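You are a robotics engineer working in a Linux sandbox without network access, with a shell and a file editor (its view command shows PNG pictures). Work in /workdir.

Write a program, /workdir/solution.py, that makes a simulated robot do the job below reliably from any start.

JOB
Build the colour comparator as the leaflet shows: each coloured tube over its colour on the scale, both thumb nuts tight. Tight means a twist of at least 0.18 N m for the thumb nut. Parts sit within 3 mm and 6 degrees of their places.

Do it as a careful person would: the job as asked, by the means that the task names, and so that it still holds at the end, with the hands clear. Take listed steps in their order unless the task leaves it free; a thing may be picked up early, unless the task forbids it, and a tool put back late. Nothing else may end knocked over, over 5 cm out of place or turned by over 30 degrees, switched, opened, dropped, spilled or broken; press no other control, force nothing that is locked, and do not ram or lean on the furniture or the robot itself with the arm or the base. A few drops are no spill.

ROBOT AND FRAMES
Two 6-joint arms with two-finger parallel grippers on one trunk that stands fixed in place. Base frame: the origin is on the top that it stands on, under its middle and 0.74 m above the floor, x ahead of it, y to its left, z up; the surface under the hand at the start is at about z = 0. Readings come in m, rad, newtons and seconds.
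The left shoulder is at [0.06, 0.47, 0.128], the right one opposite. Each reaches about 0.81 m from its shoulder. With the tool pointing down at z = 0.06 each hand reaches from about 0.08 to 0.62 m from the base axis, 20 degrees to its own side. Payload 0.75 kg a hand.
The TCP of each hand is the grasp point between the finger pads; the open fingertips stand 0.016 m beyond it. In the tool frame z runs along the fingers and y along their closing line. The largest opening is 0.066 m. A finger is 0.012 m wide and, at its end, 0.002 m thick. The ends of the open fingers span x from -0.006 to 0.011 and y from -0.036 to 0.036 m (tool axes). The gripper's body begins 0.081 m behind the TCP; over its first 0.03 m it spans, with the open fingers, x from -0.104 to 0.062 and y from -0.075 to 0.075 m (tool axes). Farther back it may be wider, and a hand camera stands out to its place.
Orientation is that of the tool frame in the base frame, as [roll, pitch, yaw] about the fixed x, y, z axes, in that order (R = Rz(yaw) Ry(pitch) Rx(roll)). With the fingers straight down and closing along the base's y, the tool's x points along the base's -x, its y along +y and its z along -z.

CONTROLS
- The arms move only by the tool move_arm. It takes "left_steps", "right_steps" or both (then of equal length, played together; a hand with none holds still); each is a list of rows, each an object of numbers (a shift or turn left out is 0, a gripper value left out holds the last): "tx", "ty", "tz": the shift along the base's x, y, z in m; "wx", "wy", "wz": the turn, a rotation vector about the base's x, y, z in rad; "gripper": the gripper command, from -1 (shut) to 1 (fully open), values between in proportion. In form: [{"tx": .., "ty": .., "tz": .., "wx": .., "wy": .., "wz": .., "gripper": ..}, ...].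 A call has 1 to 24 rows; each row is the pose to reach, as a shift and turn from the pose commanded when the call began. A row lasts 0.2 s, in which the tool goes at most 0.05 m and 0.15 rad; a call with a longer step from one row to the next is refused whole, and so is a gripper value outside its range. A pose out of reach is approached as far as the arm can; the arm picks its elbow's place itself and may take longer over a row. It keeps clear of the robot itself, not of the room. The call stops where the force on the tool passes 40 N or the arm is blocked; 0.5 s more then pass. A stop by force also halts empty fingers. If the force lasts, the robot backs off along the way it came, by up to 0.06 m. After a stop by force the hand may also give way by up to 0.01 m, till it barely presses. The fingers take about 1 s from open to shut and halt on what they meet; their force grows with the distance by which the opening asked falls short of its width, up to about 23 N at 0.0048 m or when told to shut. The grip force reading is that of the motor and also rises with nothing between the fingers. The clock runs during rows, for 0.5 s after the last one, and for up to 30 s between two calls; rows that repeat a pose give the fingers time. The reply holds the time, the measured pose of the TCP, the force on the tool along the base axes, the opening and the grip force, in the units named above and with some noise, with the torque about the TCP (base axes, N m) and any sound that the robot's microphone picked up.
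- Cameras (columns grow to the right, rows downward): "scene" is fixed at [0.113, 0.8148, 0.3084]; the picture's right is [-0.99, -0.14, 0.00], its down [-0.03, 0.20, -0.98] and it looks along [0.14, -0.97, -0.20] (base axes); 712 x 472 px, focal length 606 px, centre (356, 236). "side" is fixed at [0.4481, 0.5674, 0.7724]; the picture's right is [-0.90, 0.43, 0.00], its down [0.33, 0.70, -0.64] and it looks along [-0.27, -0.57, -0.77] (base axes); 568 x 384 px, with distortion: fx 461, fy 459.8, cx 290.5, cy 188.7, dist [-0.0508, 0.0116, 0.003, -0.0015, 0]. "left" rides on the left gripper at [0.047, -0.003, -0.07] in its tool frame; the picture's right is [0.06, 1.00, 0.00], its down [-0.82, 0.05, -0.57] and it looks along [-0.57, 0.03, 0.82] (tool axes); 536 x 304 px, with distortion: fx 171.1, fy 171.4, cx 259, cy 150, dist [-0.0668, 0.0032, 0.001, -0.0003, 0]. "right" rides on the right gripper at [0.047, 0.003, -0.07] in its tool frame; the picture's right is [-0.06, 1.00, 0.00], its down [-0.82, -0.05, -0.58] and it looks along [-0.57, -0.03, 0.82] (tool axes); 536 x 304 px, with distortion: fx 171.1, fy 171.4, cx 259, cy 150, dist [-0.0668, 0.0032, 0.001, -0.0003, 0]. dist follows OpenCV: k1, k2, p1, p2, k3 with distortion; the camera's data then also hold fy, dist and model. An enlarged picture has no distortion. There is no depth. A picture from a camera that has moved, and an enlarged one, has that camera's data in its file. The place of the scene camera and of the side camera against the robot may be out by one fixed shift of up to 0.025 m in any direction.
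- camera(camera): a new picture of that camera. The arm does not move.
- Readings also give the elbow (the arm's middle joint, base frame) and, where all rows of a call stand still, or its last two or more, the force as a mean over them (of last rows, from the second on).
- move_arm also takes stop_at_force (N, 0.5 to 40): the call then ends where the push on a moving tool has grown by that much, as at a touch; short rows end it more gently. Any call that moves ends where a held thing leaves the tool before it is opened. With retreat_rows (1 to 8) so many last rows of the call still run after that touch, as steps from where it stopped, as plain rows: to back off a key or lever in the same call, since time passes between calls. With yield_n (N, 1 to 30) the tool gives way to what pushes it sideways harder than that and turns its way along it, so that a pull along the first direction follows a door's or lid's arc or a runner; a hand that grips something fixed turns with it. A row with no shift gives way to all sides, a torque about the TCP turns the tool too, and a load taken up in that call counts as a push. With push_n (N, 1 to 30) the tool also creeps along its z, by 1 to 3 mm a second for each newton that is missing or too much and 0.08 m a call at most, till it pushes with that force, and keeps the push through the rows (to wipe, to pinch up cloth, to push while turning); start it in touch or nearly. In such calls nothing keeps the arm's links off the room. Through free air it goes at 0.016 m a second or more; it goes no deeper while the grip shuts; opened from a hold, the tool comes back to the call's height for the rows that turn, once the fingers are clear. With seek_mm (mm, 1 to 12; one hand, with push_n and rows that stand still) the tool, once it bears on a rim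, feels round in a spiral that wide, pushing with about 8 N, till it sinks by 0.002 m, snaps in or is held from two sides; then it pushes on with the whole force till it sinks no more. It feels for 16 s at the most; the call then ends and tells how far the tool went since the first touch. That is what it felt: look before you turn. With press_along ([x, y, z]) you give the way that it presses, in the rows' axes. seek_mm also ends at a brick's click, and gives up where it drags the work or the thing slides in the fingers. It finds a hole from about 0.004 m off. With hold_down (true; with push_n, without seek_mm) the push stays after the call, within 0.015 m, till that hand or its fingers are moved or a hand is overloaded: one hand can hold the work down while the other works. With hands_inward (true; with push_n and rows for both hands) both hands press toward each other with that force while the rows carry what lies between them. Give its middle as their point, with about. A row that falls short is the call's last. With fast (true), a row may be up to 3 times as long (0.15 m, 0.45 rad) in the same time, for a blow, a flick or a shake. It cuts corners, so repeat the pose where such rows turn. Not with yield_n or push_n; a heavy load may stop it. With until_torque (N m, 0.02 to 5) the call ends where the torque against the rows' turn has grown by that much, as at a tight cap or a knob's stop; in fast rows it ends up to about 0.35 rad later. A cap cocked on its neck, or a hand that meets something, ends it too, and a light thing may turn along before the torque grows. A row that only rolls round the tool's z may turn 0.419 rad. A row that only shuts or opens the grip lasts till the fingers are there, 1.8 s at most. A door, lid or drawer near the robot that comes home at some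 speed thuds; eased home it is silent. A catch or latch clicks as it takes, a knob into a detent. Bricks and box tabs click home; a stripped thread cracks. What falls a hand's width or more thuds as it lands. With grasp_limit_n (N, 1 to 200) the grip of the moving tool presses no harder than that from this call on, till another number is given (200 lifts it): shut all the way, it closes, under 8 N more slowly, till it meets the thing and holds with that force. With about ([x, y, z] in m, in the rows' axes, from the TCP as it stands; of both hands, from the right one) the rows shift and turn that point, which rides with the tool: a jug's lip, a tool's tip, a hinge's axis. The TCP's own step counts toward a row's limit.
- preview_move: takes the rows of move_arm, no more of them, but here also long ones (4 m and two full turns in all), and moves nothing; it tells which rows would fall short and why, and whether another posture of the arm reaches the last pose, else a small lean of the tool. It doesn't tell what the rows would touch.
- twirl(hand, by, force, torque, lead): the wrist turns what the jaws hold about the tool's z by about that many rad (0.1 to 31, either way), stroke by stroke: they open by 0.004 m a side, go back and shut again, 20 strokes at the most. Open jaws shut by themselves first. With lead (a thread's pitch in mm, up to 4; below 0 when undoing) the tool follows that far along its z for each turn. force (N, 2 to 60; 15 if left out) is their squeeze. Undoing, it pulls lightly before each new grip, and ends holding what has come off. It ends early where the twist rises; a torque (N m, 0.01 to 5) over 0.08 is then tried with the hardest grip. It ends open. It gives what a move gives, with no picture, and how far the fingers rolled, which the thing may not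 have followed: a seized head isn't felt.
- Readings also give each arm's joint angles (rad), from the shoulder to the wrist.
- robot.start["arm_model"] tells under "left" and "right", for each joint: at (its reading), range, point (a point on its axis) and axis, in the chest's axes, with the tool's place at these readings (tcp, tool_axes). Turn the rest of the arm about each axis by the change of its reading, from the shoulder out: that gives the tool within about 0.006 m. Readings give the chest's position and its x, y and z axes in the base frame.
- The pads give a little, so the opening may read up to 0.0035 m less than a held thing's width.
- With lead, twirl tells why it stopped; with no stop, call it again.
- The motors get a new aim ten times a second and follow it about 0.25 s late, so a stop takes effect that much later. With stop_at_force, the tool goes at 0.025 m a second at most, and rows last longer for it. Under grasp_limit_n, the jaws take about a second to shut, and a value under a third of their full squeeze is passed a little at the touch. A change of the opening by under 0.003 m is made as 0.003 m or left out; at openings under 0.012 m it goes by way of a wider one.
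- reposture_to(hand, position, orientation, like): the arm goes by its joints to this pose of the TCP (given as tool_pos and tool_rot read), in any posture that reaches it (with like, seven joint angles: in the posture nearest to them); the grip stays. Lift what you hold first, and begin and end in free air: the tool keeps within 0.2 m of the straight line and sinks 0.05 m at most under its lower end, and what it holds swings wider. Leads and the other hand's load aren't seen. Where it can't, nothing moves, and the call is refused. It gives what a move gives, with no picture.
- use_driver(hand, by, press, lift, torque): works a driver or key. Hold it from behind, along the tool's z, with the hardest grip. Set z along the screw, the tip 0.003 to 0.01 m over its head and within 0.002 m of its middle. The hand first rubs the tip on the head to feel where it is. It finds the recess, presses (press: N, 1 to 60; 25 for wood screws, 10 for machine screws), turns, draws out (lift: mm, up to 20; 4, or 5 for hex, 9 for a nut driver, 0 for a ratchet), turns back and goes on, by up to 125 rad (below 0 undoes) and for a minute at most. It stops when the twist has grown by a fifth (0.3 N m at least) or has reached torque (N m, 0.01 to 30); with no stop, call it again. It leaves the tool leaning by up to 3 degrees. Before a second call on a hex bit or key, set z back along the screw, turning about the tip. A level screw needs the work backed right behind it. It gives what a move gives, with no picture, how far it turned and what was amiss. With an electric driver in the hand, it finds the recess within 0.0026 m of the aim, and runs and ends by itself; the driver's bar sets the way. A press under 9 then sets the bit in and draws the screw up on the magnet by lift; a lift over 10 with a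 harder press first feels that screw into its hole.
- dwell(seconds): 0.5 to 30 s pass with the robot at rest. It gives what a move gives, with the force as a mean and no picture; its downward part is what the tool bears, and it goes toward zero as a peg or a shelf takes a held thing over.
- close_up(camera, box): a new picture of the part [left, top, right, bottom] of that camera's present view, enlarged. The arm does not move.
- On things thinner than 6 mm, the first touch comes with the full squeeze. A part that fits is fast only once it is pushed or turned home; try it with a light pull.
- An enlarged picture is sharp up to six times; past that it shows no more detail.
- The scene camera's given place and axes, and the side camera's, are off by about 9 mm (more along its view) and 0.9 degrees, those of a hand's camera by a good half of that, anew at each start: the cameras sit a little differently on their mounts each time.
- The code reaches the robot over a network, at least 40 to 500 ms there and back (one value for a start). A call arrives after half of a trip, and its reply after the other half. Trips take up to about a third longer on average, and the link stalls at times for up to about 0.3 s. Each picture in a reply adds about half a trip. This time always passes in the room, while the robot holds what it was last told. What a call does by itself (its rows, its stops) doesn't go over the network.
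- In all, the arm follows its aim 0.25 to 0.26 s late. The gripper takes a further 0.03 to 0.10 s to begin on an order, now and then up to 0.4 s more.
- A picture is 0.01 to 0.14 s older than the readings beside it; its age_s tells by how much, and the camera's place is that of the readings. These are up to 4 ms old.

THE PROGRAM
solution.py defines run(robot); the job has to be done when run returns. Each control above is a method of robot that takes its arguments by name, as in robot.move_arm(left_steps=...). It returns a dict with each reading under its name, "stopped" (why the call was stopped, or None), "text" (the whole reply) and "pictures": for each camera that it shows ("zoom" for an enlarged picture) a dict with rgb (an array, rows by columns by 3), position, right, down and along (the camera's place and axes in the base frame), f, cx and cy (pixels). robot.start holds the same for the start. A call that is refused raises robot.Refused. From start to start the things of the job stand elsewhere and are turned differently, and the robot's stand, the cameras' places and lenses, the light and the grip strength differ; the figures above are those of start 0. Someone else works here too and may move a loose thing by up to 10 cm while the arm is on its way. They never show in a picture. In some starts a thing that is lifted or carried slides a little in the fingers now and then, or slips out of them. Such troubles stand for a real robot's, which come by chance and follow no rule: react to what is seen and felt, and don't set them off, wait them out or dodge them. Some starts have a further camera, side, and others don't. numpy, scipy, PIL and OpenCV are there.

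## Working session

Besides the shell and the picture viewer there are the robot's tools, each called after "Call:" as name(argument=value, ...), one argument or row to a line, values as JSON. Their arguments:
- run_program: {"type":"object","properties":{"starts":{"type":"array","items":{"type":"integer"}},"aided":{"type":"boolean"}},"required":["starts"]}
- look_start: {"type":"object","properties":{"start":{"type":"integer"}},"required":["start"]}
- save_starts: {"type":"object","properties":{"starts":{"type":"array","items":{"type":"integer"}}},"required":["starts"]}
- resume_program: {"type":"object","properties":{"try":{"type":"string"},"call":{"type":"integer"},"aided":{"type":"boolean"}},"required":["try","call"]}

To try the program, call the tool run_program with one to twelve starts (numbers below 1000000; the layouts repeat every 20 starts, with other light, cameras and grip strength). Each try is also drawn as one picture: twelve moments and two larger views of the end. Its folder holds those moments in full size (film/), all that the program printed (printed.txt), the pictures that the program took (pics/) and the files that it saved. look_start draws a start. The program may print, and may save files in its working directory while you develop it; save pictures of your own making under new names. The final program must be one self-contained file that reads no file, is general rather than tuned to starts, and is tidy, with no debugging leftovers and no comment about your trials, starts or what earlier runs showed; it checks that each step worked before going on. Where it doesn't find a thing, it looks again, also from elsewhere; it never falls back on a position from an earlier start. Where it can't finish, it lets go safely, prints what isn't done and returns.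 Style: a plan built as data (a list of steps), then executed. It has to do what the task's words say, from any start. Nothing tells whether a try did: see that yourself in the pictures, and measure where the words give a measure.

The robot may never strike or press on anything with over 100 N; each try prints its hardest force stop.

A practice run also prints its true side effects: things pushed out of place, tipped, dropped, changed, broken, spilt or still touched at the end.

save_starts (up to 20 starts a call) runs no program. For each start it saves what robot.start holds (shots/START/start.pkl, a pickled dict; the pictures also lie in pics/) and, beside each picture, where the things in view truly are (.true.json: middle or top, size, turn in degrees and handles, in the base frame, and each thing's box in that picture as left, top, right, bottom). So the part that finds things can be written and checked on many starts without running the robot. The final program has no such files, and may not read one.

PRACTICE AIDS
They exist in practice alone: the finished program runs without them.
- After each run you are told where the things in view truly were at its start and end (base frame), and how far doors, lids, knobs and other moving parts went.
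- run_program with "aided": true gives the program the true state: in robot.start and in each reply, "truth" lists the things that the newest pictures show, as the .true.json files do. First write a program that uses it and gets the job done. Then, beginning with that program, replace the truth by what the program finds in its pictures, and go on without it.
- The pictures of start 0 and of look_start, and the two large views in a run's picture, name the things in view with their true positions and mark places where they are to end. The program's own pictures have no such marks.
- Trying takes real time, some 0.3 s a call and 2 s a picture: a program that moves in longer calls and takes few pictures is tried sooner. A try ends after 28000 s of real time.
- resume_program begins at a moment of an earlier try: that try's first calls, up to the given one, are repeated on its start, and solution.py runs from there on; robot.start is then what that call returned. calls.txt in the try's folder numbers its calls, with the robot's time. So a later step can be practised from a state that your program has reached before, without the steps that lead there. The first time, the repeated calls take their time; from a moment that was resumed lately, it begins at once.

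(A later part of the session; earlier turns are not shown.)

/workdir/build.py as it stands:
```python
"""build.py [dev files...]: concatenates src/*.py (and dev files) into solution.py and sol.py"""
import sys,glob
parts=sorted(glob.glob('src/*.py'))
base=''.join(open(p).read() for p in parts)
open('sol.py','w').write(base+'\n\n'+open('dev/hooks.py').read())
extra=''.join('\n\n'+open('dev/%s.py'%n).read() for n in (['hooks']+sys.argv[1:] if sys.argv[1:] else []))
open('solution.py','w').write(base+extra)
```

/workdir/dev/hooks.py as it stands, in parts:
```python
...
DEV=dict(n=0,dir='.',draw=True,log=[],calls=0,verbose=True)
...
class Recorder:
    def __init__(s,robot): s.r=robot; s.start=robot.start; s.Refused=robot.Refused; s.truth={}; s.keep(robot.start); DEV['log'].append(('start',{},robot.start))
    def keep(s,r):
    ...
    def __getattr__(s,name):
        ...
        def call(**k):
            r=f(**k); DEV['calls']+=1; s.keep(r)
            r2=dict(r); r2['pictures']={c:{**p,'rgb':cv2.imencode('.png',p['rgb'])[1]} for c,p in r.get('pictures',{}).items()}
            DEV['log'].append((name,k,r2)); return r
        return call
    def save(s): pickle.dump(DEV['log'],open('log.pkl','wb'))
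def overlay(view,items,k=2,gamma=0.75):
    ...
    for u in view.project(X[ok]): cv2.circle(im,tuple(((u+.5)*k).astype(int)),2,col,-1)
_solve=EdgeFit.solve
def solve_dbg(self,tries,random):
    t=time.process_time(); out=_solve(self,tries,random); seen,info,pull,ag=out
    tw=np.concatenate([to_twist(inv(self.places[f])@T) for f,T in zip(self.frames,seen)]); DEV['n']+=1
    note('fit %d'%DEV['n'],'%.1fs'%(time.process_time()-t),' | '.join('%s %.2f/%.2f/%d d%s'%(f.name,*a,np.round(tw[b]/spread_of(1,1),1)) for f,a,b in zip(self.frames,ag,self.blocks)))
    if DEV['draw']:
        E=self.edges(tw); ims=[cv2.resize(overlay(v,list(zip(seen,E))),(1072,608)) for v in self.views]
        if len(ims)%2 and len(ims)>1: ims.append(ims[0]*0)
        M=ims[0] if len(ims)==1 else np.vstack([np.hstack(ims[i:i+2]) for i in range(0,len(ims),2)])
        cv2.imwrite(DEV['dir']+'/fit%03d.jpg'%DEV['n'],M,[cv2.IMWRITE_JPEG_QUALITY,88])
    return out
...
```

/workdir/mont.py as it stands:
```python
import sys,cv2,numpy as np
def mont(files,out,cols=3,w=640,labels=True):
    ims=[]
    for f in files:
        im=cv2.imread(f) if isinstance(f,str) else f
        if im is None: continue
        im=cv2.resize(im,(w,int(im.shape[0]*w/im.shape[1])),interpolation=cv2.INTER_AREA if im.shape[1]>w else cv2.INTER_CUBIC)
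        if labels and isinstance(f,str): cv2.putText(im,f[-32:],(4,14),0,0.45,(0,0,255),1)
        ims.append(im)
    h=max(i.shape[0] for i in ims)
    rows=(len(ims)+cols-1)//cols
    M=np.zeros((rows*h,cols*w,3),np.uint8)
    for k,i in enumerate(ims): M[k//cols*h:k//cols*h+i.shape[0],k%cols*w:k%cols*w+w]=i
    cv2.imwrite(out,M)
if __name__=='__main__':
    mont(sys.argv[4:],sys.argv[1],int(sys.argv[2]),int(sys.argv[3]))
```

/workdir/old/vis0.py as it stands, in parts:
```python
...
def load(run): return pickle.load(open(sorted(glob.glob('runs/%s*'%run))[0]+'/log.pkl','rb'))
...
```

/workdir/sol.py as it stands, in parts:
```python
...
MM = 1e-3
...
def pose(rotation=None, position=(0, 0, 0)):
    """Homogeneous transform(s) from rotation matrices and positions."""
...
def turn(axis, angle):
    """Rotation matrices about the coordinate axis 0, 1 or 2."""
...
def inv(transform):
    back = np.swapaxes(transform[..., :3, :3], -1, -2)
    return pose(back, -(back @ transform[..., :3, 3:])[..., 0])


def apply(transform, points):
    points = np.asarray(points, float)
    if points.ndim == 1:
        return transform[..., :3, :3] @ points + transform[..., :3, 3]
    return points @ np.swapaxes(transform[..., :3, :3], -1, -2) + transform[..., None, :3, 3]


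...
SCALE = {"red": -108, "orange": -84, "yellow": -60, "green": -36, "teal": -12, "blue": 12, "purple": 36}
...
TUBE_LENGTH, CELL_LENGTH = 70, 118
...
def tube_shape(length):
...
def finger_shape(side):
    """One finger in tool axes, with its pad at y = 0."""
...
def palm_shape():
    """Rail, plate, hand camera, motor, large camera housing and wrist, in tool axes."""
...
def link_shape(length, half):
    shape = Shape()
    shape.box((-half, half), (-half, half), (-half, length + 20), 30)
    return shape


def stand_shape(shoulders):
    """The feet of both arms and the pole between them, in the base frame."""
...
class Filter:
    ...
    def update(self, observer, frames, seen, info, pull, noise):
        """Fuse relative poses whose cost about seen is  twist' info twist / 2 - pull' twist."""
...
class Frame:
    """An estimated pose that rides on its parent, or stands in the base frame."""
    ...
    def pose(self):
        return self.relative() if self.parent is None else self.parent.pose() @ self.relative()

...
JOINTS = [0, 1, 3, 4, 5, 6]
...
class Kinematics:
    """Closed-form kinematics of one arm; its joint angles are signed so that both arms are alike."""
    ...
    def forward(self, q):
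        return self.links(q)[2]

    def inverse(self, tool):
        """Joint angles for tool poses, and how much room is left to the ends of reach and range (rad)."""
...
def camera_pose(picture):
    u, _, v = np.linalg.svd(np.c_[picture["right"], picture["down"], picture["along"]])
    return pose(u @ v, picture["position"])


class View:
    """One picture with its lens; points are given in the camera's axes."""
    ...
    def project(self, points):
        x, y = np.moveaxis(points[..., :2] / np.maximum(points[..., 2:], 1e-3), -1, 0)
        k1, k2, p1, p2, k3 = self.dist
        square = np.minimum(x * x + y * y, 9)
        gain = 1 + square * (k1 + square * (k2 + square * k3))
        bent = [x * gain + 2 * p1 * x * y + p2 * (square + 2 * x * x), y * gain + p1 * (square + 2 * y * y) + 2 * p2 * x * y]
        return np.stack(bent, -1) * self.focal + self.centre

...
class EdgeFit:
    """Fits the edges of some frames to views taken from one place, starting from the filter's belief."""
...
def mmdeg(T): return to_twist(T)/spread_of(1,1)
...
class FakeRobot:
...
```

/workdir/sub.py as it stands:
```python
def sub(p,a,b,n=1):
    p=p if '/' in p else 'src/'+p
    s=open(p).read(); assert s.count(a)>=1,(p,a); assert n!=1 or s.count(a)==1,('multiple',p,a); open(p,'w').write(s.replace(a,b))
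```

View /workdir/v/a.png

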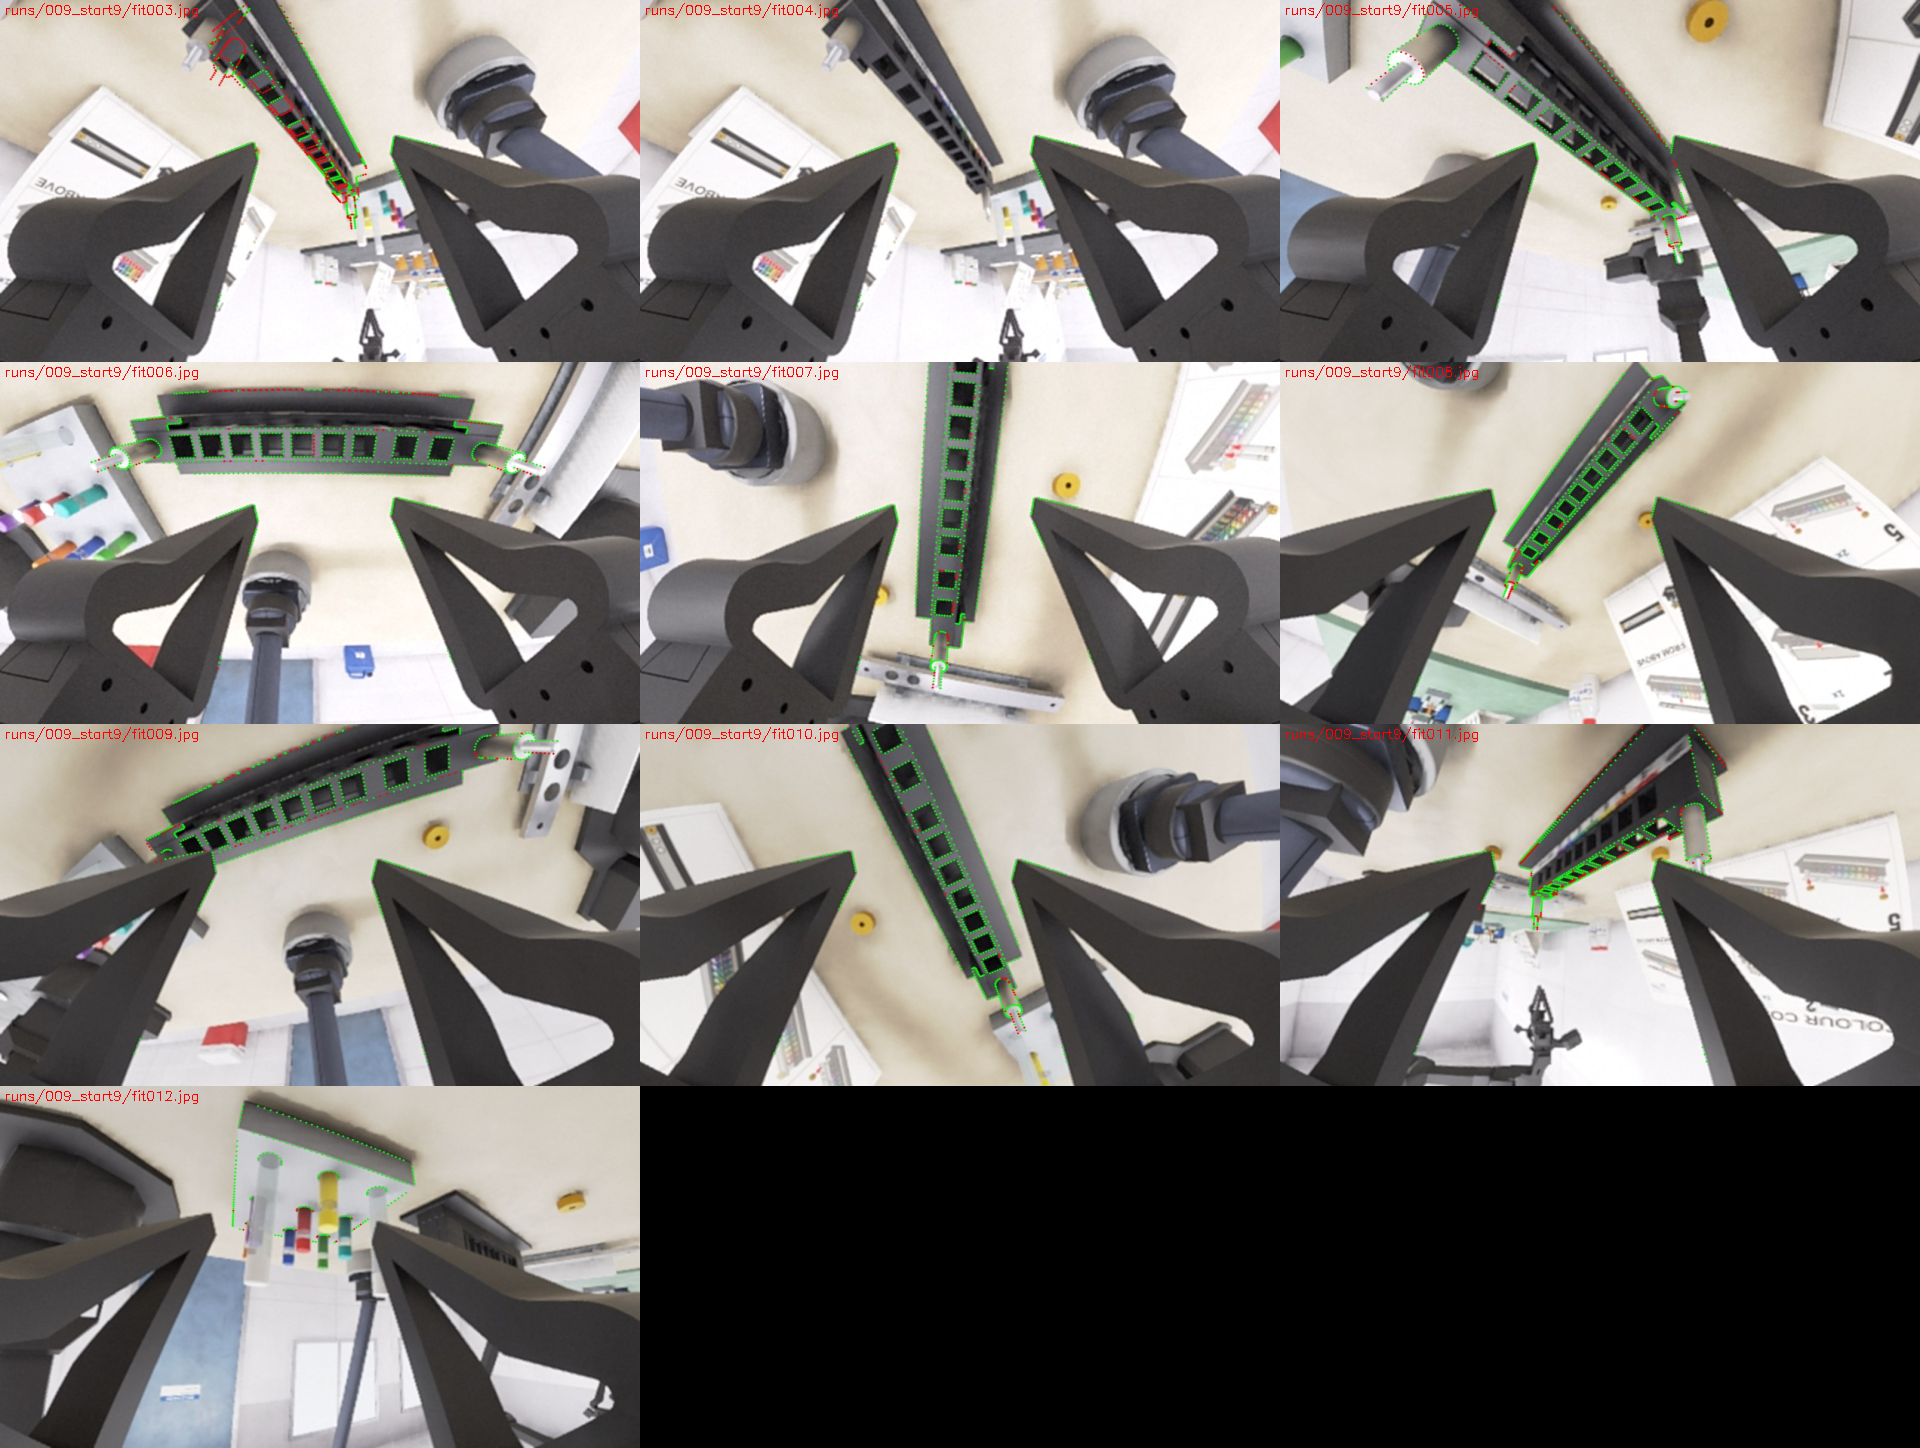

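Call:
run_program(
  starts=[9],
  aided=true,
)

```text
start 9: the program ran to its end; ended at 205 s after 152 calls; force stops 0; side effects: none; picture: runs/010_start9/film.png
truly, at the start (base frame, m): comparator block middle [0.193, -0.062, 0.057], turned -93.0 degrees; red standard tube middle [0.152, 0.228, 0.04], turned -85.0 degrees; orange standard tube middle [0.088, 0.272, 0.04], turned -85.0 degrees; yellow standard tube middle [0.212, 0.233, 0.04], turned -85.0 degrees; green standard tube middle [0.097, 0.173, 0.04], turned -85.0 degrees; teal standard tube middle [0.157, 0.178, 0.04], turned -85.0 degrees; blue standard tube middle [0.092, 0.222, 0.04], turned -85.0 degrees; purple standard tube middle [0.148, 0.278, 0.04], turned -85.0 degrees; long sample cell middle [0.207, 0.283, 0.064], turned -85.0 degrees; long sample cell middle [0.216, 0.184, 0.064], turned -85.0 degrees; milky screen middle [0.204, -0.362, 0.029], turned 169.0 degrees; top bar middle [0.213, -0.315, 0.018], turned 169.0 degrees; thumb nut middle [0.102, -0.179, 0.008], turned -46.0 degrees; thumb nut middle [0.308, -0.041, 0.008], turned -39.0 degrees; leaflet middle [0.502, -0.038, 0.133], turned -98.0 degrees; tube block middle [0.152, 0.228, 0.014], turned -85.0 degrees
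truly, at the end (base frame, m): comparator block middle [0.193, -0.062, 0.057], turned -93.0 degrees; red standard tube middle [0.197, 0.045, 0.057], turned -106.0 degrees; orange standard tube middle [0.195, 0.022, 0.057], turned -73.0 degrees; yellow standard tube middle [0.212, 0.234, 0.04], turned -85.0 degrees; green standard tube middle [0.193, -0.027, 0.057], turned -73.0 degrees; teal standard tube middle [0.157, 0.178, 0.04], turned -85.0 degrees; blue standard tube middle [0.092, 0.223, 0.04], turned -85.0 degrees; purple standard tube middle [0.189, -0.098, 0.057], turned -91.0 degrees; long sample cell middle [0.207, 0.283, 0.064], turned -85.0 degrees; long sample cell middle [0.216, 0.184, 0.064], turned -85.0 degrees; milky screen middle [0.204, -0.362, 0.029], turned 169.0 degrees; top bar middle [0.213, -0.315, 0.018], turned 169.0 degrees; thumb nut middle [0.102, -0.179, 0.008], turned -46.0 degrees; thumb nut middle [0.308, -0.041, 0.008], turned -39.0 degrees; tube block middle [0.152, 0.228, 0.014], turned -85.0 degrees; parts rest middle [0.209, -0.337, 0.01], turned 169.0 degrees
calls 152 cpu 10
```

```bash
cd /workdir && tail -n +22 runs/010_start9/notes.txt | sed 's/| finger.*//' | cut -c1-200
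```

```text
[30] hover err [-0.33 -0.4  -1.51  0.16 -0.06 -0.21]
[32] fit 13 0.1s rack 0.95/0.90/116 d[ 3.2 -1.8  0.7 -0.1 -0.3  0.5] | green 0.81/0.73/86 d[ 3.7 -1.3  1.2 -0.1 -0.5  0.4] 
[33] grasp err [ 0.18 -0.14 -1.04  0.22  0.1   0.26]
[34] grasp err2 [-0.42  0.66 -1.04  0.05 -0.08 -0.08]
[35] gap 14.6 26.8 err [-0.52  0.36  0.26 -0.11 -0.2   0.04]
[36] gap 14.6 26.9 inhand [-0.41  0.48  0.27  0.19  0.13  0.04]
[39] fit 14 0.2s green 0.59/0.38/34 d[-0.1 -0.1  0.4 -0.2  0.2  0. ] 
[39] inhand [-0.57  0.6  -0.18  0.4   0.3   0.04]
[39] choose 34 clear 21.1 [-1.3   0.59  1.17  0.01  1.38 -0.04]
[40] over [-1.56  0.12  1.02  0.06  0.43 -0.02]
[43] fit 15 0.2s block 0.89/0.71/257 d[ 0.2 -0.5  0.3  0.1  0.1 -0.1] | green 0.68/0.52/38 d[-0.2  0.   0.2  0.   0.2  0. ] 
[43] looked [-2.06  0.02  1.1   0.3   0.43  0.08] inhand [-0.59  0.62 -0.34  0.41  0.48  0.04]
[44] z 44 [1.33 0.33 1.19 0.16 0.08 0.11]
[45] z 41 [ 1.11 -0.78  0.89 -0.12  0.01  0.22]
[46] z 38 [-0.28  0.41 -2.18  0.05  0.05 -0.12]
[47] z 38 [ 0.1  -0.86  1.91 -0.18 -0.01 -0.07]
[49] fit 16 0.1s block 0.84/0.64/237 d[-0.1  0.1 -0.1  0.   0.1  0. ] | green 0.74/0.69/19 d[-0.1  0.1  0.   0.   0.1  0. ]
[49] looked [-0.88 -1.3   2.27 -0.07 -0.07 -0.09]
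[50] z 29 [ 0.07  0.79 -2.09  0.08  0.08  0.22]
[52] fit 17 0.1s block 0.85/0.70/236 d[ 0.  -0.3 -0.   0.   0.1 -0. ] | green 0.68/0.57/19 d[-0.1  0.   0.   0.   0.1  0. ]
[52] looked [-0.83  0.56 -1.99  0.19 -0.04  0.24]
[53] z 1 [ 0.38  0.38  0.64 -0.04  0.21  0.36]
[54] z -4 [ 0.72  0.16 -0.16 -0.07  0.09  0.14]
[55] released [ 0.2   0.52 -3.92 -0.38 -0.43  0.06]
[59] fit 18 0.1s block 0.83/0.57/421 d[-0.1 -0.1  0.3  0.1  0.1 -0. ] | green 0.94/0.94/82 d[ 0.2 -0.1  1.5 -0.1 -0.6 -0. ]
[59] seated [ 0.33 -0.08  1.11 -0.13 -0.59 -0.  ]
[60] choose 34 clear 17.9 [-1.42 -0.39  2.5   0.    1.03  0.05]
[61] hover err [-1.23  0.34 -1.1   0.33  0.25  0.01]
[63] fit 19 0.1s rack 0.91/0.80/211 d[ 0.6 -0.4  0.1 -0.1 -0.2  0.2] | orange 0.77/0.49/86 d[ 0.8 -0.5  0.1 -0.1 -0.3  0.2] 
[64] grasp err [ 0.21  0.04 -0.9   0.3   0.23 -0.2 ]
[65] grasp err2 [ 0.81  0.15  0.29 -0.43 -0.1   0.15]
[66] gap 14.6 26.9 err [ 0.4   0.25  0.19 -0.44  0.02  0.03]
[67] gap 14.6 27.2 inhand [-0.2  -0.43  0.2  -0.06  0.43  0.03]
[70] fit 20 0.1s orange 0.83/0.70/30 d[-0.3  0.1  0.4 -0.3 -0.7  0. ] 
[70] inhand [ 0.83  0.02 -0.25  0.25 -0.24  0.03]
[70] choose 35 clear 20.7 [-1.27  0.44  1.42  0.01  1.29 -0.01]
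[71] over [ 0.13  0.11  1.99 -0.29  0.08  0.07]
[74] fit 21 0.2s block 0.82/0.67/295 d[-0.2 -0.   0.5  0.   0.  -0.1] | orange 0.94/0.88/34 d[-0.1  0.1  0.3  0.  -0.  -0. ] 
[74] fit 22 0.1s block 0.82/0.67/297 d[-0.2 -0.   0.5  0.   0.  -0.1] | orange 0.94/0.88/34 d[-0.1  0.1  0.3  0.  -0.   0. ] 
[74] looked [-0.46 -0.3   2.36 -0.34 -0.13  0.08] inhand [ 0.97  0.09 -0.53  0.19 -0.29  0.03]
[75] z 44 [ 0.28 -0.35  1.86 -0.34  0.04  0.14]
[76] z 41 [ 0.18 -0.53  0.97 -0.34  0.04  0.15]
[77] z 38 [ 0.07 -0.12  0.29 -0.34  0.04  0.15]
[78] z 38 [-0.67  0.99 -1.2   0.1   0.16  0.15]
[80] fit 23 0.0s block 0.83/0.69/276 d[ 0.3 -0.3 -0.3 -0.1  0.  -0.1] | orange 0.88/0.78/17 d[-0.1  0.   0.   0.   0.  -0. ]
[80] looked [-1.17  0.68 -0.61  0.18 -0.06  0.18]
[81] z 29 [-0.2   0.73 -0.19  0.27  0.01  0.3 ]
[83] fit 24 0.0s block 0.80/0.63/258 d[ 0.   0.1  0.  -0.   0.  -0.1] | orange 0.88/0.79/17 d[-0.   0.1  0.1  0.   0.  -0. ]
[83] looked [-0.89  0.26 -0.01  0.35 -0.12  0.31]
[84] z 1 [-0.14  0.48  0.07  0.22  0.19  0.45]
[85] z -4 [0.13 0.49 0.67 0.14 0.05 0.22]
[86] released [ 0.42 -0.88 -4.87  0.55  0.05  0.08]
[90] fit 25 0.0s block 0.85/0.73/451 d[ 0.1 -0.3  0.5 -0.  -0.  -0.1] | orange 0.92/0.90/86 d[-0.1 -0.4  1.8 -0.  -1.2 -0. ]
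[90] seated [-0.04 -0.2   1.31 -0.02 -1.19 -0.  ]
[91] choose 33 clear 17.7 [-1.14 -0.71  2.8   0.03  0.53 -0.04]
[92] hover err [-0.08 -0.53 -1.31  0.38  0.43 -0.1 ]
[94] fit 26 0.2s rack 0.97/0.94/182 d[ 0.6 -0.6 -0.2 -0.1 -0.3  0.1] | purple 0.72/0.68/74 d[ 0.2 -0.9 -0.5 -0.1 -0.5  0.1] 
[95] grasp err [-0.31  0.23 -1.21  0.35  0.28  0.32]
[96] grasp err2 [-1.51 -0.69  0.69 -0.17  0.18 -0.14]
[97] gap 14.6 27.2 err [-1.   -0.68  0.39 -0.28 -0.02 -0.05]
[98] gap 14.6 27.0 inhand [ 0.34  1.2   0.24 -0.11  0.26  0.01]
[101] fit 27 0.1s purple 0.88/0.69/26 d[ 0.5  0.2 -0.1  0.9  0.7 -0. ] 
[101] inhand [-0.77  0.27  0.99 -0.92  0.96  0.48]
[101] choose 16 clear 19.2 [-1.35  0.5   1.42  0.05  0.69 -0.12]
[102] over [-0.06 -0.92  3.35 -0.48 -0.06  0.2 ]
[105] fit 28 0.1s block 0.82/0.67/195 d[-0.7 -0.7 -0.1 -0.2  0.1 -0.1] | purple 0.88/0.74/26 d[ 0.4  0.1 -0.2  0.2  0.1 -0. ] 
[105] looked [-0.28 -1.95  3.81 -0.38 -0.42  0.27] inhand [-1.08  0.17  1.45 -1.05  1.03  0.56]
[106] z 44 [-1.68 -0.11  0.71 -0.26  0.02 -0.1 ]
[107] z 41 [-1.77  0.12  0.7   0.02  0.09 -0.15]
[108] z 38 [-1.89  1.13 -1.02  0.43  0.1  -0.21]
[109] z 38 [-1.31 -0.22 -0.62  0.03  0.04  0.11]
[111] fit 29 0.0s block 0.85/0.76/181 d[-0.3  0.   0.  -0.1  0.  -0. ] | purple 0.77/0.66/13 d[ 0.2  0.  -0.1  0.1 -0.  -0. ]
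[111] looked [-2.07 -1.04 -0.01  0.07 -0.12  0.09]
[112] z 29 [ 1.27 -0.95  2.85 -0.22 -0.24  0.25]
[114] fit 30 0.0s block 0.87/0.83/182 d[-0.  -0.3 -0.1 -0.1  0.  -0. ] | purple 0.92/0.84/13 d[ 0.2  0.  -0.1  0.   0.  -0. ]
[114] looked [ 0.53 -1.55  3.39 -0.15 -0.43  0.21]
[115] z 1 [ 2.04 -0.67  2.79 -0.11 -0.2   0.14]
[116] z -4 [ 2.28 -0.86 -1.12 -0.22 -0.23  0.26]
[117] released [-0.33  1.63 -1.23 -1.56  1.03 -0.16]
[121] fit 31 0.0s block 0.78/0.62/307 d[-0.2 -0.3  0.2  0.   0.  -0. ] | purple 0.82/0.73/74 d[-0.5 -0.3  0.1  0.4 -0.9 -0. ]
[121] seated [-0.2  -0.08 -0.11  0.36 -0.98 -0.  ]
[122] choose 34 clear 11.9 [-1.28 -0.38  2.55  0.19  0.65 -0.47]
[123] hover err [-1.    0.15 -0.34  0.24  0.32  0.12]
[125] fit 32 0.1s rack 0.94/0.86/143 d[ 0.6  0.  -0.   0.  -0.1  0.1] | red 0.82/0.73/78 d[ 0.5 -0.3 -0.1 -0.  -0.4  0.1] 
[126] grasp err [-0.19 -0.16 -1.25  0.38  0.4   0.14]
[127] grasp err2 [ 0.02  0.15 -0.36 -0.07 -0.08  0.2 ]
[128] gap 14.6 27.2 err [-0.48 -0.36 -0.25 -0.1  -0.03 -0.22]
[129] gap 14.6 26.3 inhand [-0.08  0.6  -0.24 -0.11  0.1  -0.19]
[132] fit 33 0.0s red 0.88/0.68/24 d[ 0.5  0.  -0.1  0.4  0.6 -0. ] 
[132] inhand [-1.16  0.15  0.29 -0.5   0.72 -0.05]
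[132] choose 33 clear 7.1 [-1.24  0.16  1.89 -0.02  0.73  0.04]
[133] over [-1.62 -1.08  1.09 -0.37 -0.01 -0.  ]
[136] fit 34 0.2s block 0.86/0.79/269 d[-0.6 -0.2  1.  -0.  -0.   0.1] | red 0.12/0.15/24 d[-0.1  0.1 -0.  -0.  -0.  -0. ] 
[136] fit 35 0.1s block 0.86/0.79/271 d[-0.6 -0.2  1.  -0.  -0.   0.1] 
[136] looked [-2.33 -1.71  0.64 -0.26 -0.17 -0.05] inhand [-1.16  0.15  0.29 -0.51  0.72 -0.05]
[137] z 44 [-1.87 -0.56  1.26 -0.14  0.02 -0.05]
[138] z 41 [-1.26 -1.03  0.17 -0.14  0.02 -0.05]
[139] z 38 [-0.07 -0.51  0.49 -0.24 -0.06 -0.02]
[140] z 38 [-0.3   0.96 -1.01  0.33  0.03 -0.12]
[142] fit 36 0.0s block 0.85/0.82/272 d[-0.1  0.1 -0.1  0.  -0.  -0. ] | red 0.17/0.26/12 d[-0.   0.1 -0.  -0.  -0.   0. ]
[142] fit 37 0.0s block 0.85/0.82/272 d[-0.1  0.1 -0.1  0.  -0.  -0. ]
[142] looked [-0.94  0.47 -0.73  0.37 -0.06 -0.08]
[143] z 29 [ 0.84  0.9   1.77  0.37 -0.11 -0.04]
[145] fit 38 0.0s block 0.85/0.80/276 d[-0.   0.1  0.2  0.  -0.1 -0. ] | red 0.17/0.26/12 d[-0.   0.1 -0.  -0.  -0.  -0. ]
[145] fit 39 0.0s block 0.85/0.80/276 d[-0.   0.1  0.2  0.  -0.1 -0. ]
[145] looked [ 0.08  0.38  1.88  0.44 -0.2  -0.1 ]
[146] z 1 [ 1.1   0.4   1.05  0.16  0.1  -0.11]
[147] z -4 [ 1.58 -0.65  0.97 -0.16 -0.03  0.03]
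[148] released [ 0.63  1.36 -3.66 -0.96  0.07 -0.02]
[152] fit 40 0.0s block 0.84/0.73/334 d[-0.3 -0.2  0.1  0.   0.  -0. ] | red 0.94/0.87/54 d[-0.4  0.2  0.7 -0.  -0.5 -0. ]
[152] seated [-0.08  0.21  0.57 -0.01 -0.53  0.  ]
```

```bash
cd /workdir && cat > t3.py <<'EOF'
from sol import *
import sys
L=pickle.load(open(sys.argv[1]+'/log.pkl','rb'))
def rd(r,h):
    a,b,c=r[h+'_tool_rot']; return pose(turn(2,c)@turn(1,b)@turn(0,a),r[h+'_tool_pos'])
last=L[0][2]; M={h:inv(rd(last,h))@camera_pose(last['pictures'][h]) for h in('left','right')}; print({h:M[h][:3,3]*1e3 for h in M})
for i,(name,k,r) in enumerate(L[1:]):
    if name=='camera':
        h=k['camera']; p=r['pictures'][h]; print(i+1,h,mmdeg(inv(rd(last,h))@camera_pose(p)@inv(M[h])),p['age_s'])
    elif 'left_tool_pos' in r: last=r
EOF
python3 t3.py runs/010_start9 | head -24; python3 mont.py v/a.png 2 960 runs/010_start9/fit014.jpg runs/010_start9/fit021.jpg runs/010_start9/fit028.jpg runs/010_start9/fit034.jpg
```

```text
{'left': array([ 48.12,  -2.19, -69.8 ]), 'right': array([ 47.16,   3.58, -70.14])}
6 right [-0.52 -0.62  0.48 -0.01  0.13  0.01] 0.017
9 right [ 0.68 -0.8  -0.13 -0.06  0.03  0.02] 0.048
11 right [ 0.3  -1.36  0.08 -0.08  0.15  0.02] 0.034
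14 right [ 0.16 -0.24 -0.03 -0.07  0.02  0.08] 0.048
17 left [-0.48 -0.79 -0.33 -0.15  0.08 -0.  ] 0.04
19 left [-1.56 -0.82 -0.21 -0.01  0.07  0.03] 0.036
21 left [-0.92 -1.11 -0.15 -0.23 -0.01  0.07] 0.032
24 left [-0.65 -0.07  0.08 -0.1   0.07  0.1 ] 0.021
27 left [-1.21 -1.04  0.04 -0.2   0.04  0.08] 0.032
31 left [-0.36 -1.33 -0.02 -0.15  0.09  0.01] 0.025
37 left [-0.4  -1.26 -0.37 -0.14  0.08  0.01] 0.047
41 left [-0.28 -1.1  -0.22 -0.09  0.05  0.02] 0.036
48 left [-0.3  -1.19 -0.29 -0.11  0.05  0.01] 0.022
51 left [-0.1  -1.34 -0.1  -0.13  0.05 -0.  ] 0.016
58 left [-0.06 -1.15 -0.42 -0.08 -0.01  0.01] 0.037
62 left [-0.31 -1.21 -0.28 -0.12  0.06  0.03] 0.047
68 left [-0.44 -1.12 -0.42 -0.11  0.04  0.04] 0.035
72 left [-0.12 -0.89 -0.61 -0.17 -0.04  0.06] 0.048
79 left [-0.39 -0.98 -0.29 -0.16  0.01  0.  ] 0.032
82 left [-0.41 -0.86 -0.18 -0.11  0.04  0.01] 0.039
89 left [-0.25 -1.1  -0.65 -0.09  0.05  0.01] 0.034
93 left [-0.39 -0.87 -0.72 -0.16  0.05  0.02] 0.032
99 left [-0.48 -0.9  -0.55 -0.13 -0.02  0.04] 0.039
```

View /workdir/v/a.png

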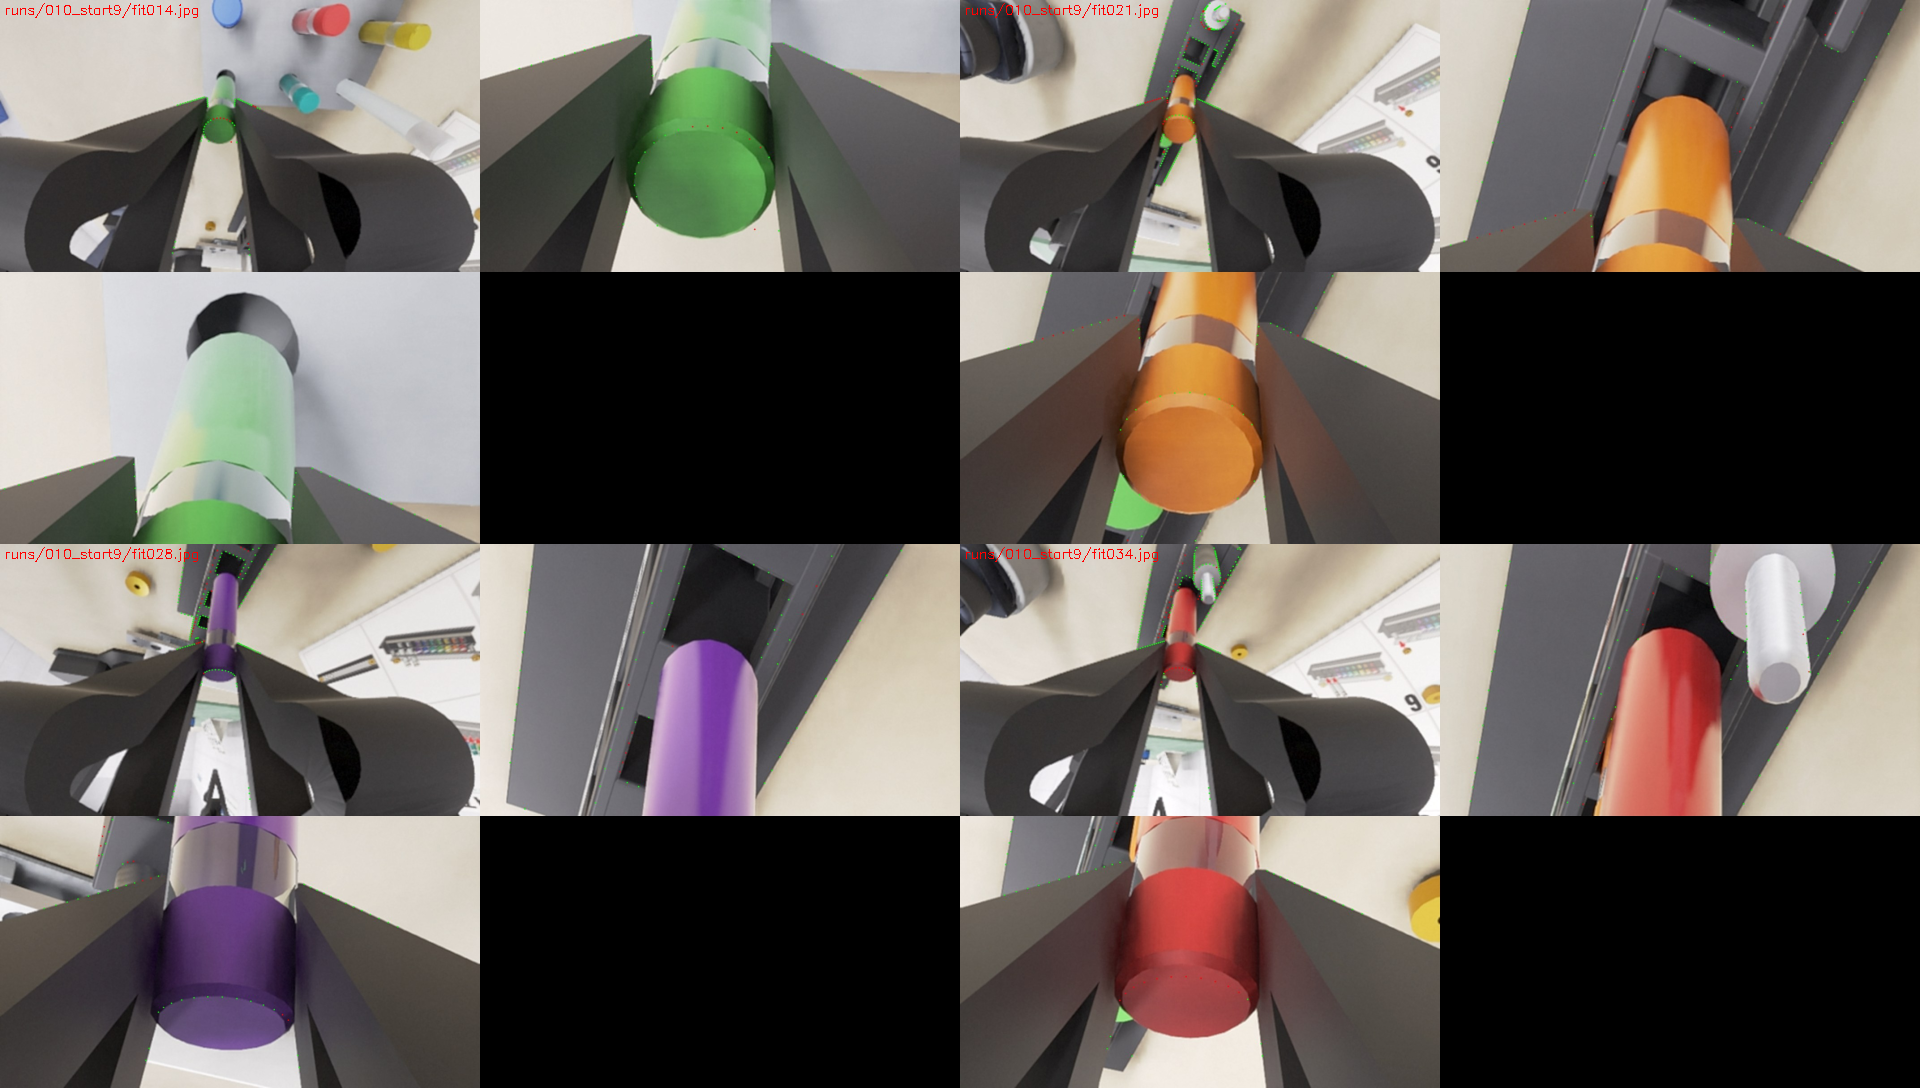

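```bash
cd /workdir && cat > t4.py <<'EOF'
from sol import *
def rd(r,h):
    a,b,c=r[h+'_tool_rot']; return pose(turn(2,c)@turn(1,b)@turn(0,a),r[h+'_tool_pos'])
for run in('008_start16','008_start1','007_start4'):
    L=pickle.load(open('runs/%s/log.pkl'%run,'rb'))
    for h in('left','right'):
        E=[e for e in L['log'] if e['kind']=='pic' and e['cam']==h]
        if not E: continue
        kin=Kinematics(L['model'][h],np.array([0,0,.128]))
        T=np.array([rd(e['r'],h) for e in E]); C=np.array([camera_pose(e['pic']) for e in E]); Q=np.array([np.array(e['r'][h+'_joint angles'])[JOINTS]*kin.signs for e in E])
        for nm,TT in(('pose',T),('joints',kin.forward(Q))):
            M=inv(TT)@C; X=np.array([mmdeg(inv(M[5])@m) for m in M]); print(run,h,nm,np.median(M[:,:3,3],0)*1e3,'mad',1.48*np.median(np.abs(X-np.median(X,0)),0))
        print('   q diff mrad',np.median(kin.inverse(T)[0]-Q,0)*1e3,1.48e3*np.median(np.abs(kin.inverse(T)[0]-Q),0), kin.upper,kin.crank,kin.forearm,kin.hand)
    print(np.round(np.median(M,0),4).tolist())
for n in range(8):
    s=FakeRobot(n).start; out=[]
    for h in('left','right'):
        m=s['arm_model'][h]; C=camera_pose(s['pictures'][h]); T0=pose(np.array(m['tool_axes']).T,np.array(m['tcp'])+[0,0,.128])
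        out+=[(inv(rd(s,h))@C)[:3,3]*1e3,(inv(T0)@C)[:3,3]*1e3]
    print(n,*out, np.round((inv(T0)@C)[:3,2],4).tolist())
EOF
python3 t4.py
```

```text
008_start16 left pose [ 47.35  -3.06 -69.95] mad [0.64 0.59 0.56 0.1  0.1  0.06]
008_start16 left joints [ 47.23  -3.06 -69.99] mad [0.7  0.43 0.56 0.08 0.08 0.07]
   q diff mrad [ 0.1  -0.16  0.03  0.1  -0.27 -0.67] [0.76 1.07 0.94 0.88 1.61 1.51] 0.3058537232076798 0.1958510039921295 0.30003294819069454 0.19972796499238657
008_start16 right pose [ 47.36   2.59 -70.14] mad [0.86 0.67 0.42 0.1  0.12 0.07]
008_start16 right joints [ 47.31   2.61 -70.07] mad [1.01 0.73 0.52 0.11 0.1  0.07]
   q diff mrad [ 0.12 -0.21  0.37 -0.07 -0.28  1.02] [0.77 0.69 1.36 0.99 1.67 1.54] 0.3058754158150014 0.19570519649075147 0.300079222872894 0.19972636280671613
[[-0.0616, -0.8161, -0.5746, 0.0473], [0.9981, -0.0504, -0.0352, 0.0026], [-0.0002, -0.5757, 0.8177, -0.0701], [0.0, 0.0, 0.0, 1.0]]
008_start1 left pose [ 47.15  -2.3  -70.1 ] mad [0.42 0.43 0.35 0.06 0.05 0.05]
008_start1 left joints [ 47.15  -2.39 -69.96] mad [0.43 0.45 0.28 0.08 0.07 0.05]
   q diff mrad [-0.06 -0.2   0.47  0.31 -0.3  -0.85] [0.76 0.75 1.44 1.14 1.17 1.7 ] 0.30589532523397606 0.19585396538806205 0.30004481331961064 0.1997200290406548
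008_start1 right pose [ 47.33   2.31 -70.16] mad [0.39 0.38 0.23 0.04 0.05 0.04]
008_start1 right joints [ 47.28   2.49 -70.01] mad [0.74 0.47 0.42 0.07 0.06 0.04]
   q diff mrad [-0.17  0.07  0.54  0.05 -0.72  0.98] [0.73 0.84 1.35 0.8  1.61 1.59] 0.30590603132334604 0.1959796649763802 0.2999208228849741 0.1997228830154422
[[-0.0612, -0.8163, -0.5744, 0.0473], [0.9981, -0.0503, -0.035, 0.0025], [-0.0004, -0.5755, 0.8178, -0.07], [0.0, 0.0, 0.0, 1.0]]
007_start4 right pose [ 47.01   2.74 -70.28] mad [0.78 0.68 0.35 0.09 0.07 0.08]
007_start4 right joints [ 46.98   2.7  -70.24] mad [0.51 0.35 0.65 0.1  0.09 0.08]
   q diff mrad [-0.19  0.16 -0.2   0.98  0.17  0.57] [1.   0.89 0.91 1.72 0.78 1.29] 0.30588790430482865 0.19609923636755472 0.2999489956642629 0.19972693859367094
[[-0.0601, -0.8163, -0.5744, 0.047], [0.9982, -0.0486, -0.035, 0.0027], [0.0007, -0.5756, 0.8177, -0.0702], [0.0, 0.0, 0.0, 1.0]]
0 [ 46.46  -2.87 -70.06] [ 46.32  -2.83 -70.02] [ 46.9    1.43 -70.36] [ 46.98   1.59 -70.26] [-0.5752, -0.0354, 0.8172]
1 [ 46.72  -2.22 -70.21] [ 46.55  -2.47 -70.2 ] [ 46.92   2.45 -70.11] [ 46.98   2.26 -70.14] [-0.5736, -0.034, 0.8185]
2 [ 47.15  -3.85 -70.13] [ 47.12  -3.97 -70.16] [ 48.26   2.52 -70.01] [ 48.29   2.44 -70.07] [-0.5721, -0.036, 0.8194]
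3 [ 46.04  -2.53 -69.98] [ 46.04  -2.72 -70.08] [ 46.89   2.05 -70.16] [ 46.92   1.97 -70.15] [-0.5736, -0.0344, 0.8185]
4 [ 46.98  -4.01 -70.09] [ 47.17  -3.96 -70.13] [ 48.07   2.59 -70.01] [ 48.08   2.62 -70.17] [-0.5742, -0.033, 0.818]
5 [ 47.06  -3.77 -69.92] [ 46.97  -3.79 -70.11] [ 48.12   2.48 -70.22] [ 48.22   2.49 -70.22] [-0.5738, -0.0351, 0.8183]
6 [ 46.83  -3.73 -70.12] [ 46.61  -3.65 -70.04] [ 47.7    2.14 -69.88] [ 47.78   2.   -69.92] [-0.5736, -0.0331, 0.8185]
7 [ 48.44  -2.21 -70.34] [ 48.35  -2.35 -70.13] [ 47.16   3.84 -70.15] [ 47.09   3.76 -70.18] [-0.5737, -0.0359, 0.8182]
```

```bash
cd /workdir && python3 - <<'EOF'
from sub import sub
sub('dev/hooks.py',"    if DEV['draw']:","""    F=list(self.places); DEV.setdefault('fits',[]).append(dict(n=DEV['n'],call=DEV['calls'],views=[v.tag for v in self.views],spread=self.spread,frames=[F.index(f) for f in self.frames],seen=seen,ag=ag,
        places=[(f.name,self.places[f],f.slots is not None,F.index(f.parent) if f.parent in F else None,float(f.shape.centre[1])) for f in F]))
    if DEV['draw']:""")
sub('dev/hooks.py',"_solve=EdgeFit.solve","""_vinit=View.__init__
def vinit(self,p): _vinit(self,p); self.tag=p.get('tag')
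View.__init__=vinit
_solve=EdgeFit.solve""")
sub('dev/hooks.py',"            r2=dict(r);","            for c,p in r.get('pictures',{}).items(): p['tag']=(DEV['calls'],c)\n            r2=dict(r);")
sub('dev/hooks.py',"    def save(s): pickle.dump(DEV['log'],open('log.pkl','wb'))","    def save(s): pickle.dump(DEV['log'],open(DEV['dir']+'/log.pkl','wb')); pickle.dump(DEV.get('fits'),open(DEV['dir']+'/fits.pkl','wb'))")
sub('dev/hooks.py',"DEV['log'].append(('start',{},robot.start))","DEV['log'].append(('start',{},robot.start)); [p.update(tag=(0,c)) for c,p in robot.start['pictures'].items()]")
EOF
cat >> dev/hooks.py <<'EOF'
def unpack(r):
    return {**r,'pictures':{c:{**p,'rgb':p['rgb'] if p['rgb'].ndim==3 else cv2.imdecode(p['rgb'],1)} for c,p in r.get('pictures',{}).items()}}
class Replay:
    class Refused(Exception): pass
    def __init__(s,run): s.L=pickle.load(open(run+'/log.pkl','rb')); s.start=s.L[0][2]; s.i=0
    def __getattr__(s,name):
        def call(**k):
            s.i+=1
            if s.i>=len(s.L) or s.L[s.i][0]!=name: raise SystemExit('replay ends at %d: %s'%(s.i,name))
            return unpack(s.L[s.i][2])
        return call
class Stub:
    def __init__(s,name,shape,slots): s.name,s.shape,s.slots,s.parent=name,shape,slots,None
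    rides_on=Frame.rides_on
_SH={}
def shape_by_name(name,side=0):
    key=(name,side>0 if name=='finger' else 0)
    if key not in _SH:
        _SH[key]=(finger_shape(1 if side>0 else -1) if name=='finger' else palm_shape() if name in('left','right') else link_shape(300,35) if name=='limb' else stand_shape([(0.06,0.47,0.128),(0.06,-0.47,0.128)]) if name in('','stand')
          else tube_shape(CELL_LENGTH) if 'cell' in name else tube_shape(TUBE_LENGTH) if name.split()[0] in SCALE else globals()[name.split()[-1]+'_shape']())
    return _SH[key]
_LOGS={}
def old_fit(run,rec,shapes={},at_seen=True):
    if run not in _LOGS: _LOGS[run]=pickle.load(open(run+'/log.pkl','rb'))
    views=[View(unpack(_LOGS[run][i][2])['pictures'][c]) for i,c in rec['views']]
    F=[Stub(n,shapes.get(n) or shape_by_name(n,side),slice(0,6) if sl else None) for n,T,sl,par,side in rec['places']]
    for f,p in zip(F,rec['places']): f.parent=None if p[3] is None else F[p[3]]
    places={f:p[1] for f,p in zip(F,rec['places'])}; frames=[F[i] for i in rec['frames']]
    if at_seen: places.update(zip(frames,rec['seen']))
    return EdgeFit(views,frames,places,rec['spread'])
def old_fits(run): return pickle.load(open(run+'/fits.pkl','rb'))
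EOF
python3 build.py aided x1; cat > dev/replay.py <<'EOF'
import sys; sys.path.insert(0,'.')
import solution as M
M.DEV['dir']='v/r'; M.os.makedirs('v/r',exist_ok=True); open('v/r/notes.txt','w'); M.DEV['draw']=len(sys.argv)>2
M.run(M.Replay(sys.argv[1]))
EOF
python3 dev/replay.py runs/010_start9; cp v/r/fits.pkl runs/010_start9/; tail -2 v/r/notes.txt | cut -c1-100
cat > t5.py <<'EOF'
from sol import *
from mont import mont
run='runs/010_start9'; ims=[]
for rec in old_fits(run):
    if rec['n'] in(13,26,27,28,34,14):
        E=old_fit(run,rec); t=[f for f in E.frames if f.name in SCALE][0]
        for v in E.views[1:]:
            im=overlay(v,[],k=2,gamma=0.8)
            if rec['n'] in(13,26) or v is E.views[-1] and rec['n']in(14,27) or v is E.views[1] and rec['n']in(28,34):
                eye=inv(E.places[t])[:3,3]; a=np.arctan2(eye[1],eye[0])
                for z in range(0,71,5):
                    u=v.project(apply(E.places[t],np.array([7.5*np.cos(a),7.5*np.sin(a),z])*MM)); c=tuple(((u+.5)*2).astype(int)); cv2.circle(im,c,2,(255,255,0),-1); cv2.putText(im,str(z),(c[0]+5,c[1]+4),0,0.45,(255,255,0),1)
                ims.append(im)
mont(ims,'v/a.png',2,960)
EOF
python3 t5.py
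```

```text
calls 152 cpu 14
[152] fit 40 0.1s block 0.84/0.73/334 d[-0.3 -0.2  0.1  0.   0.  -0. ] | red 0.94/0.87/54 d[-0.4  0.
[152] seated [-0.08  0.21  0.57 -0.01 -0.53  0.  ]
```

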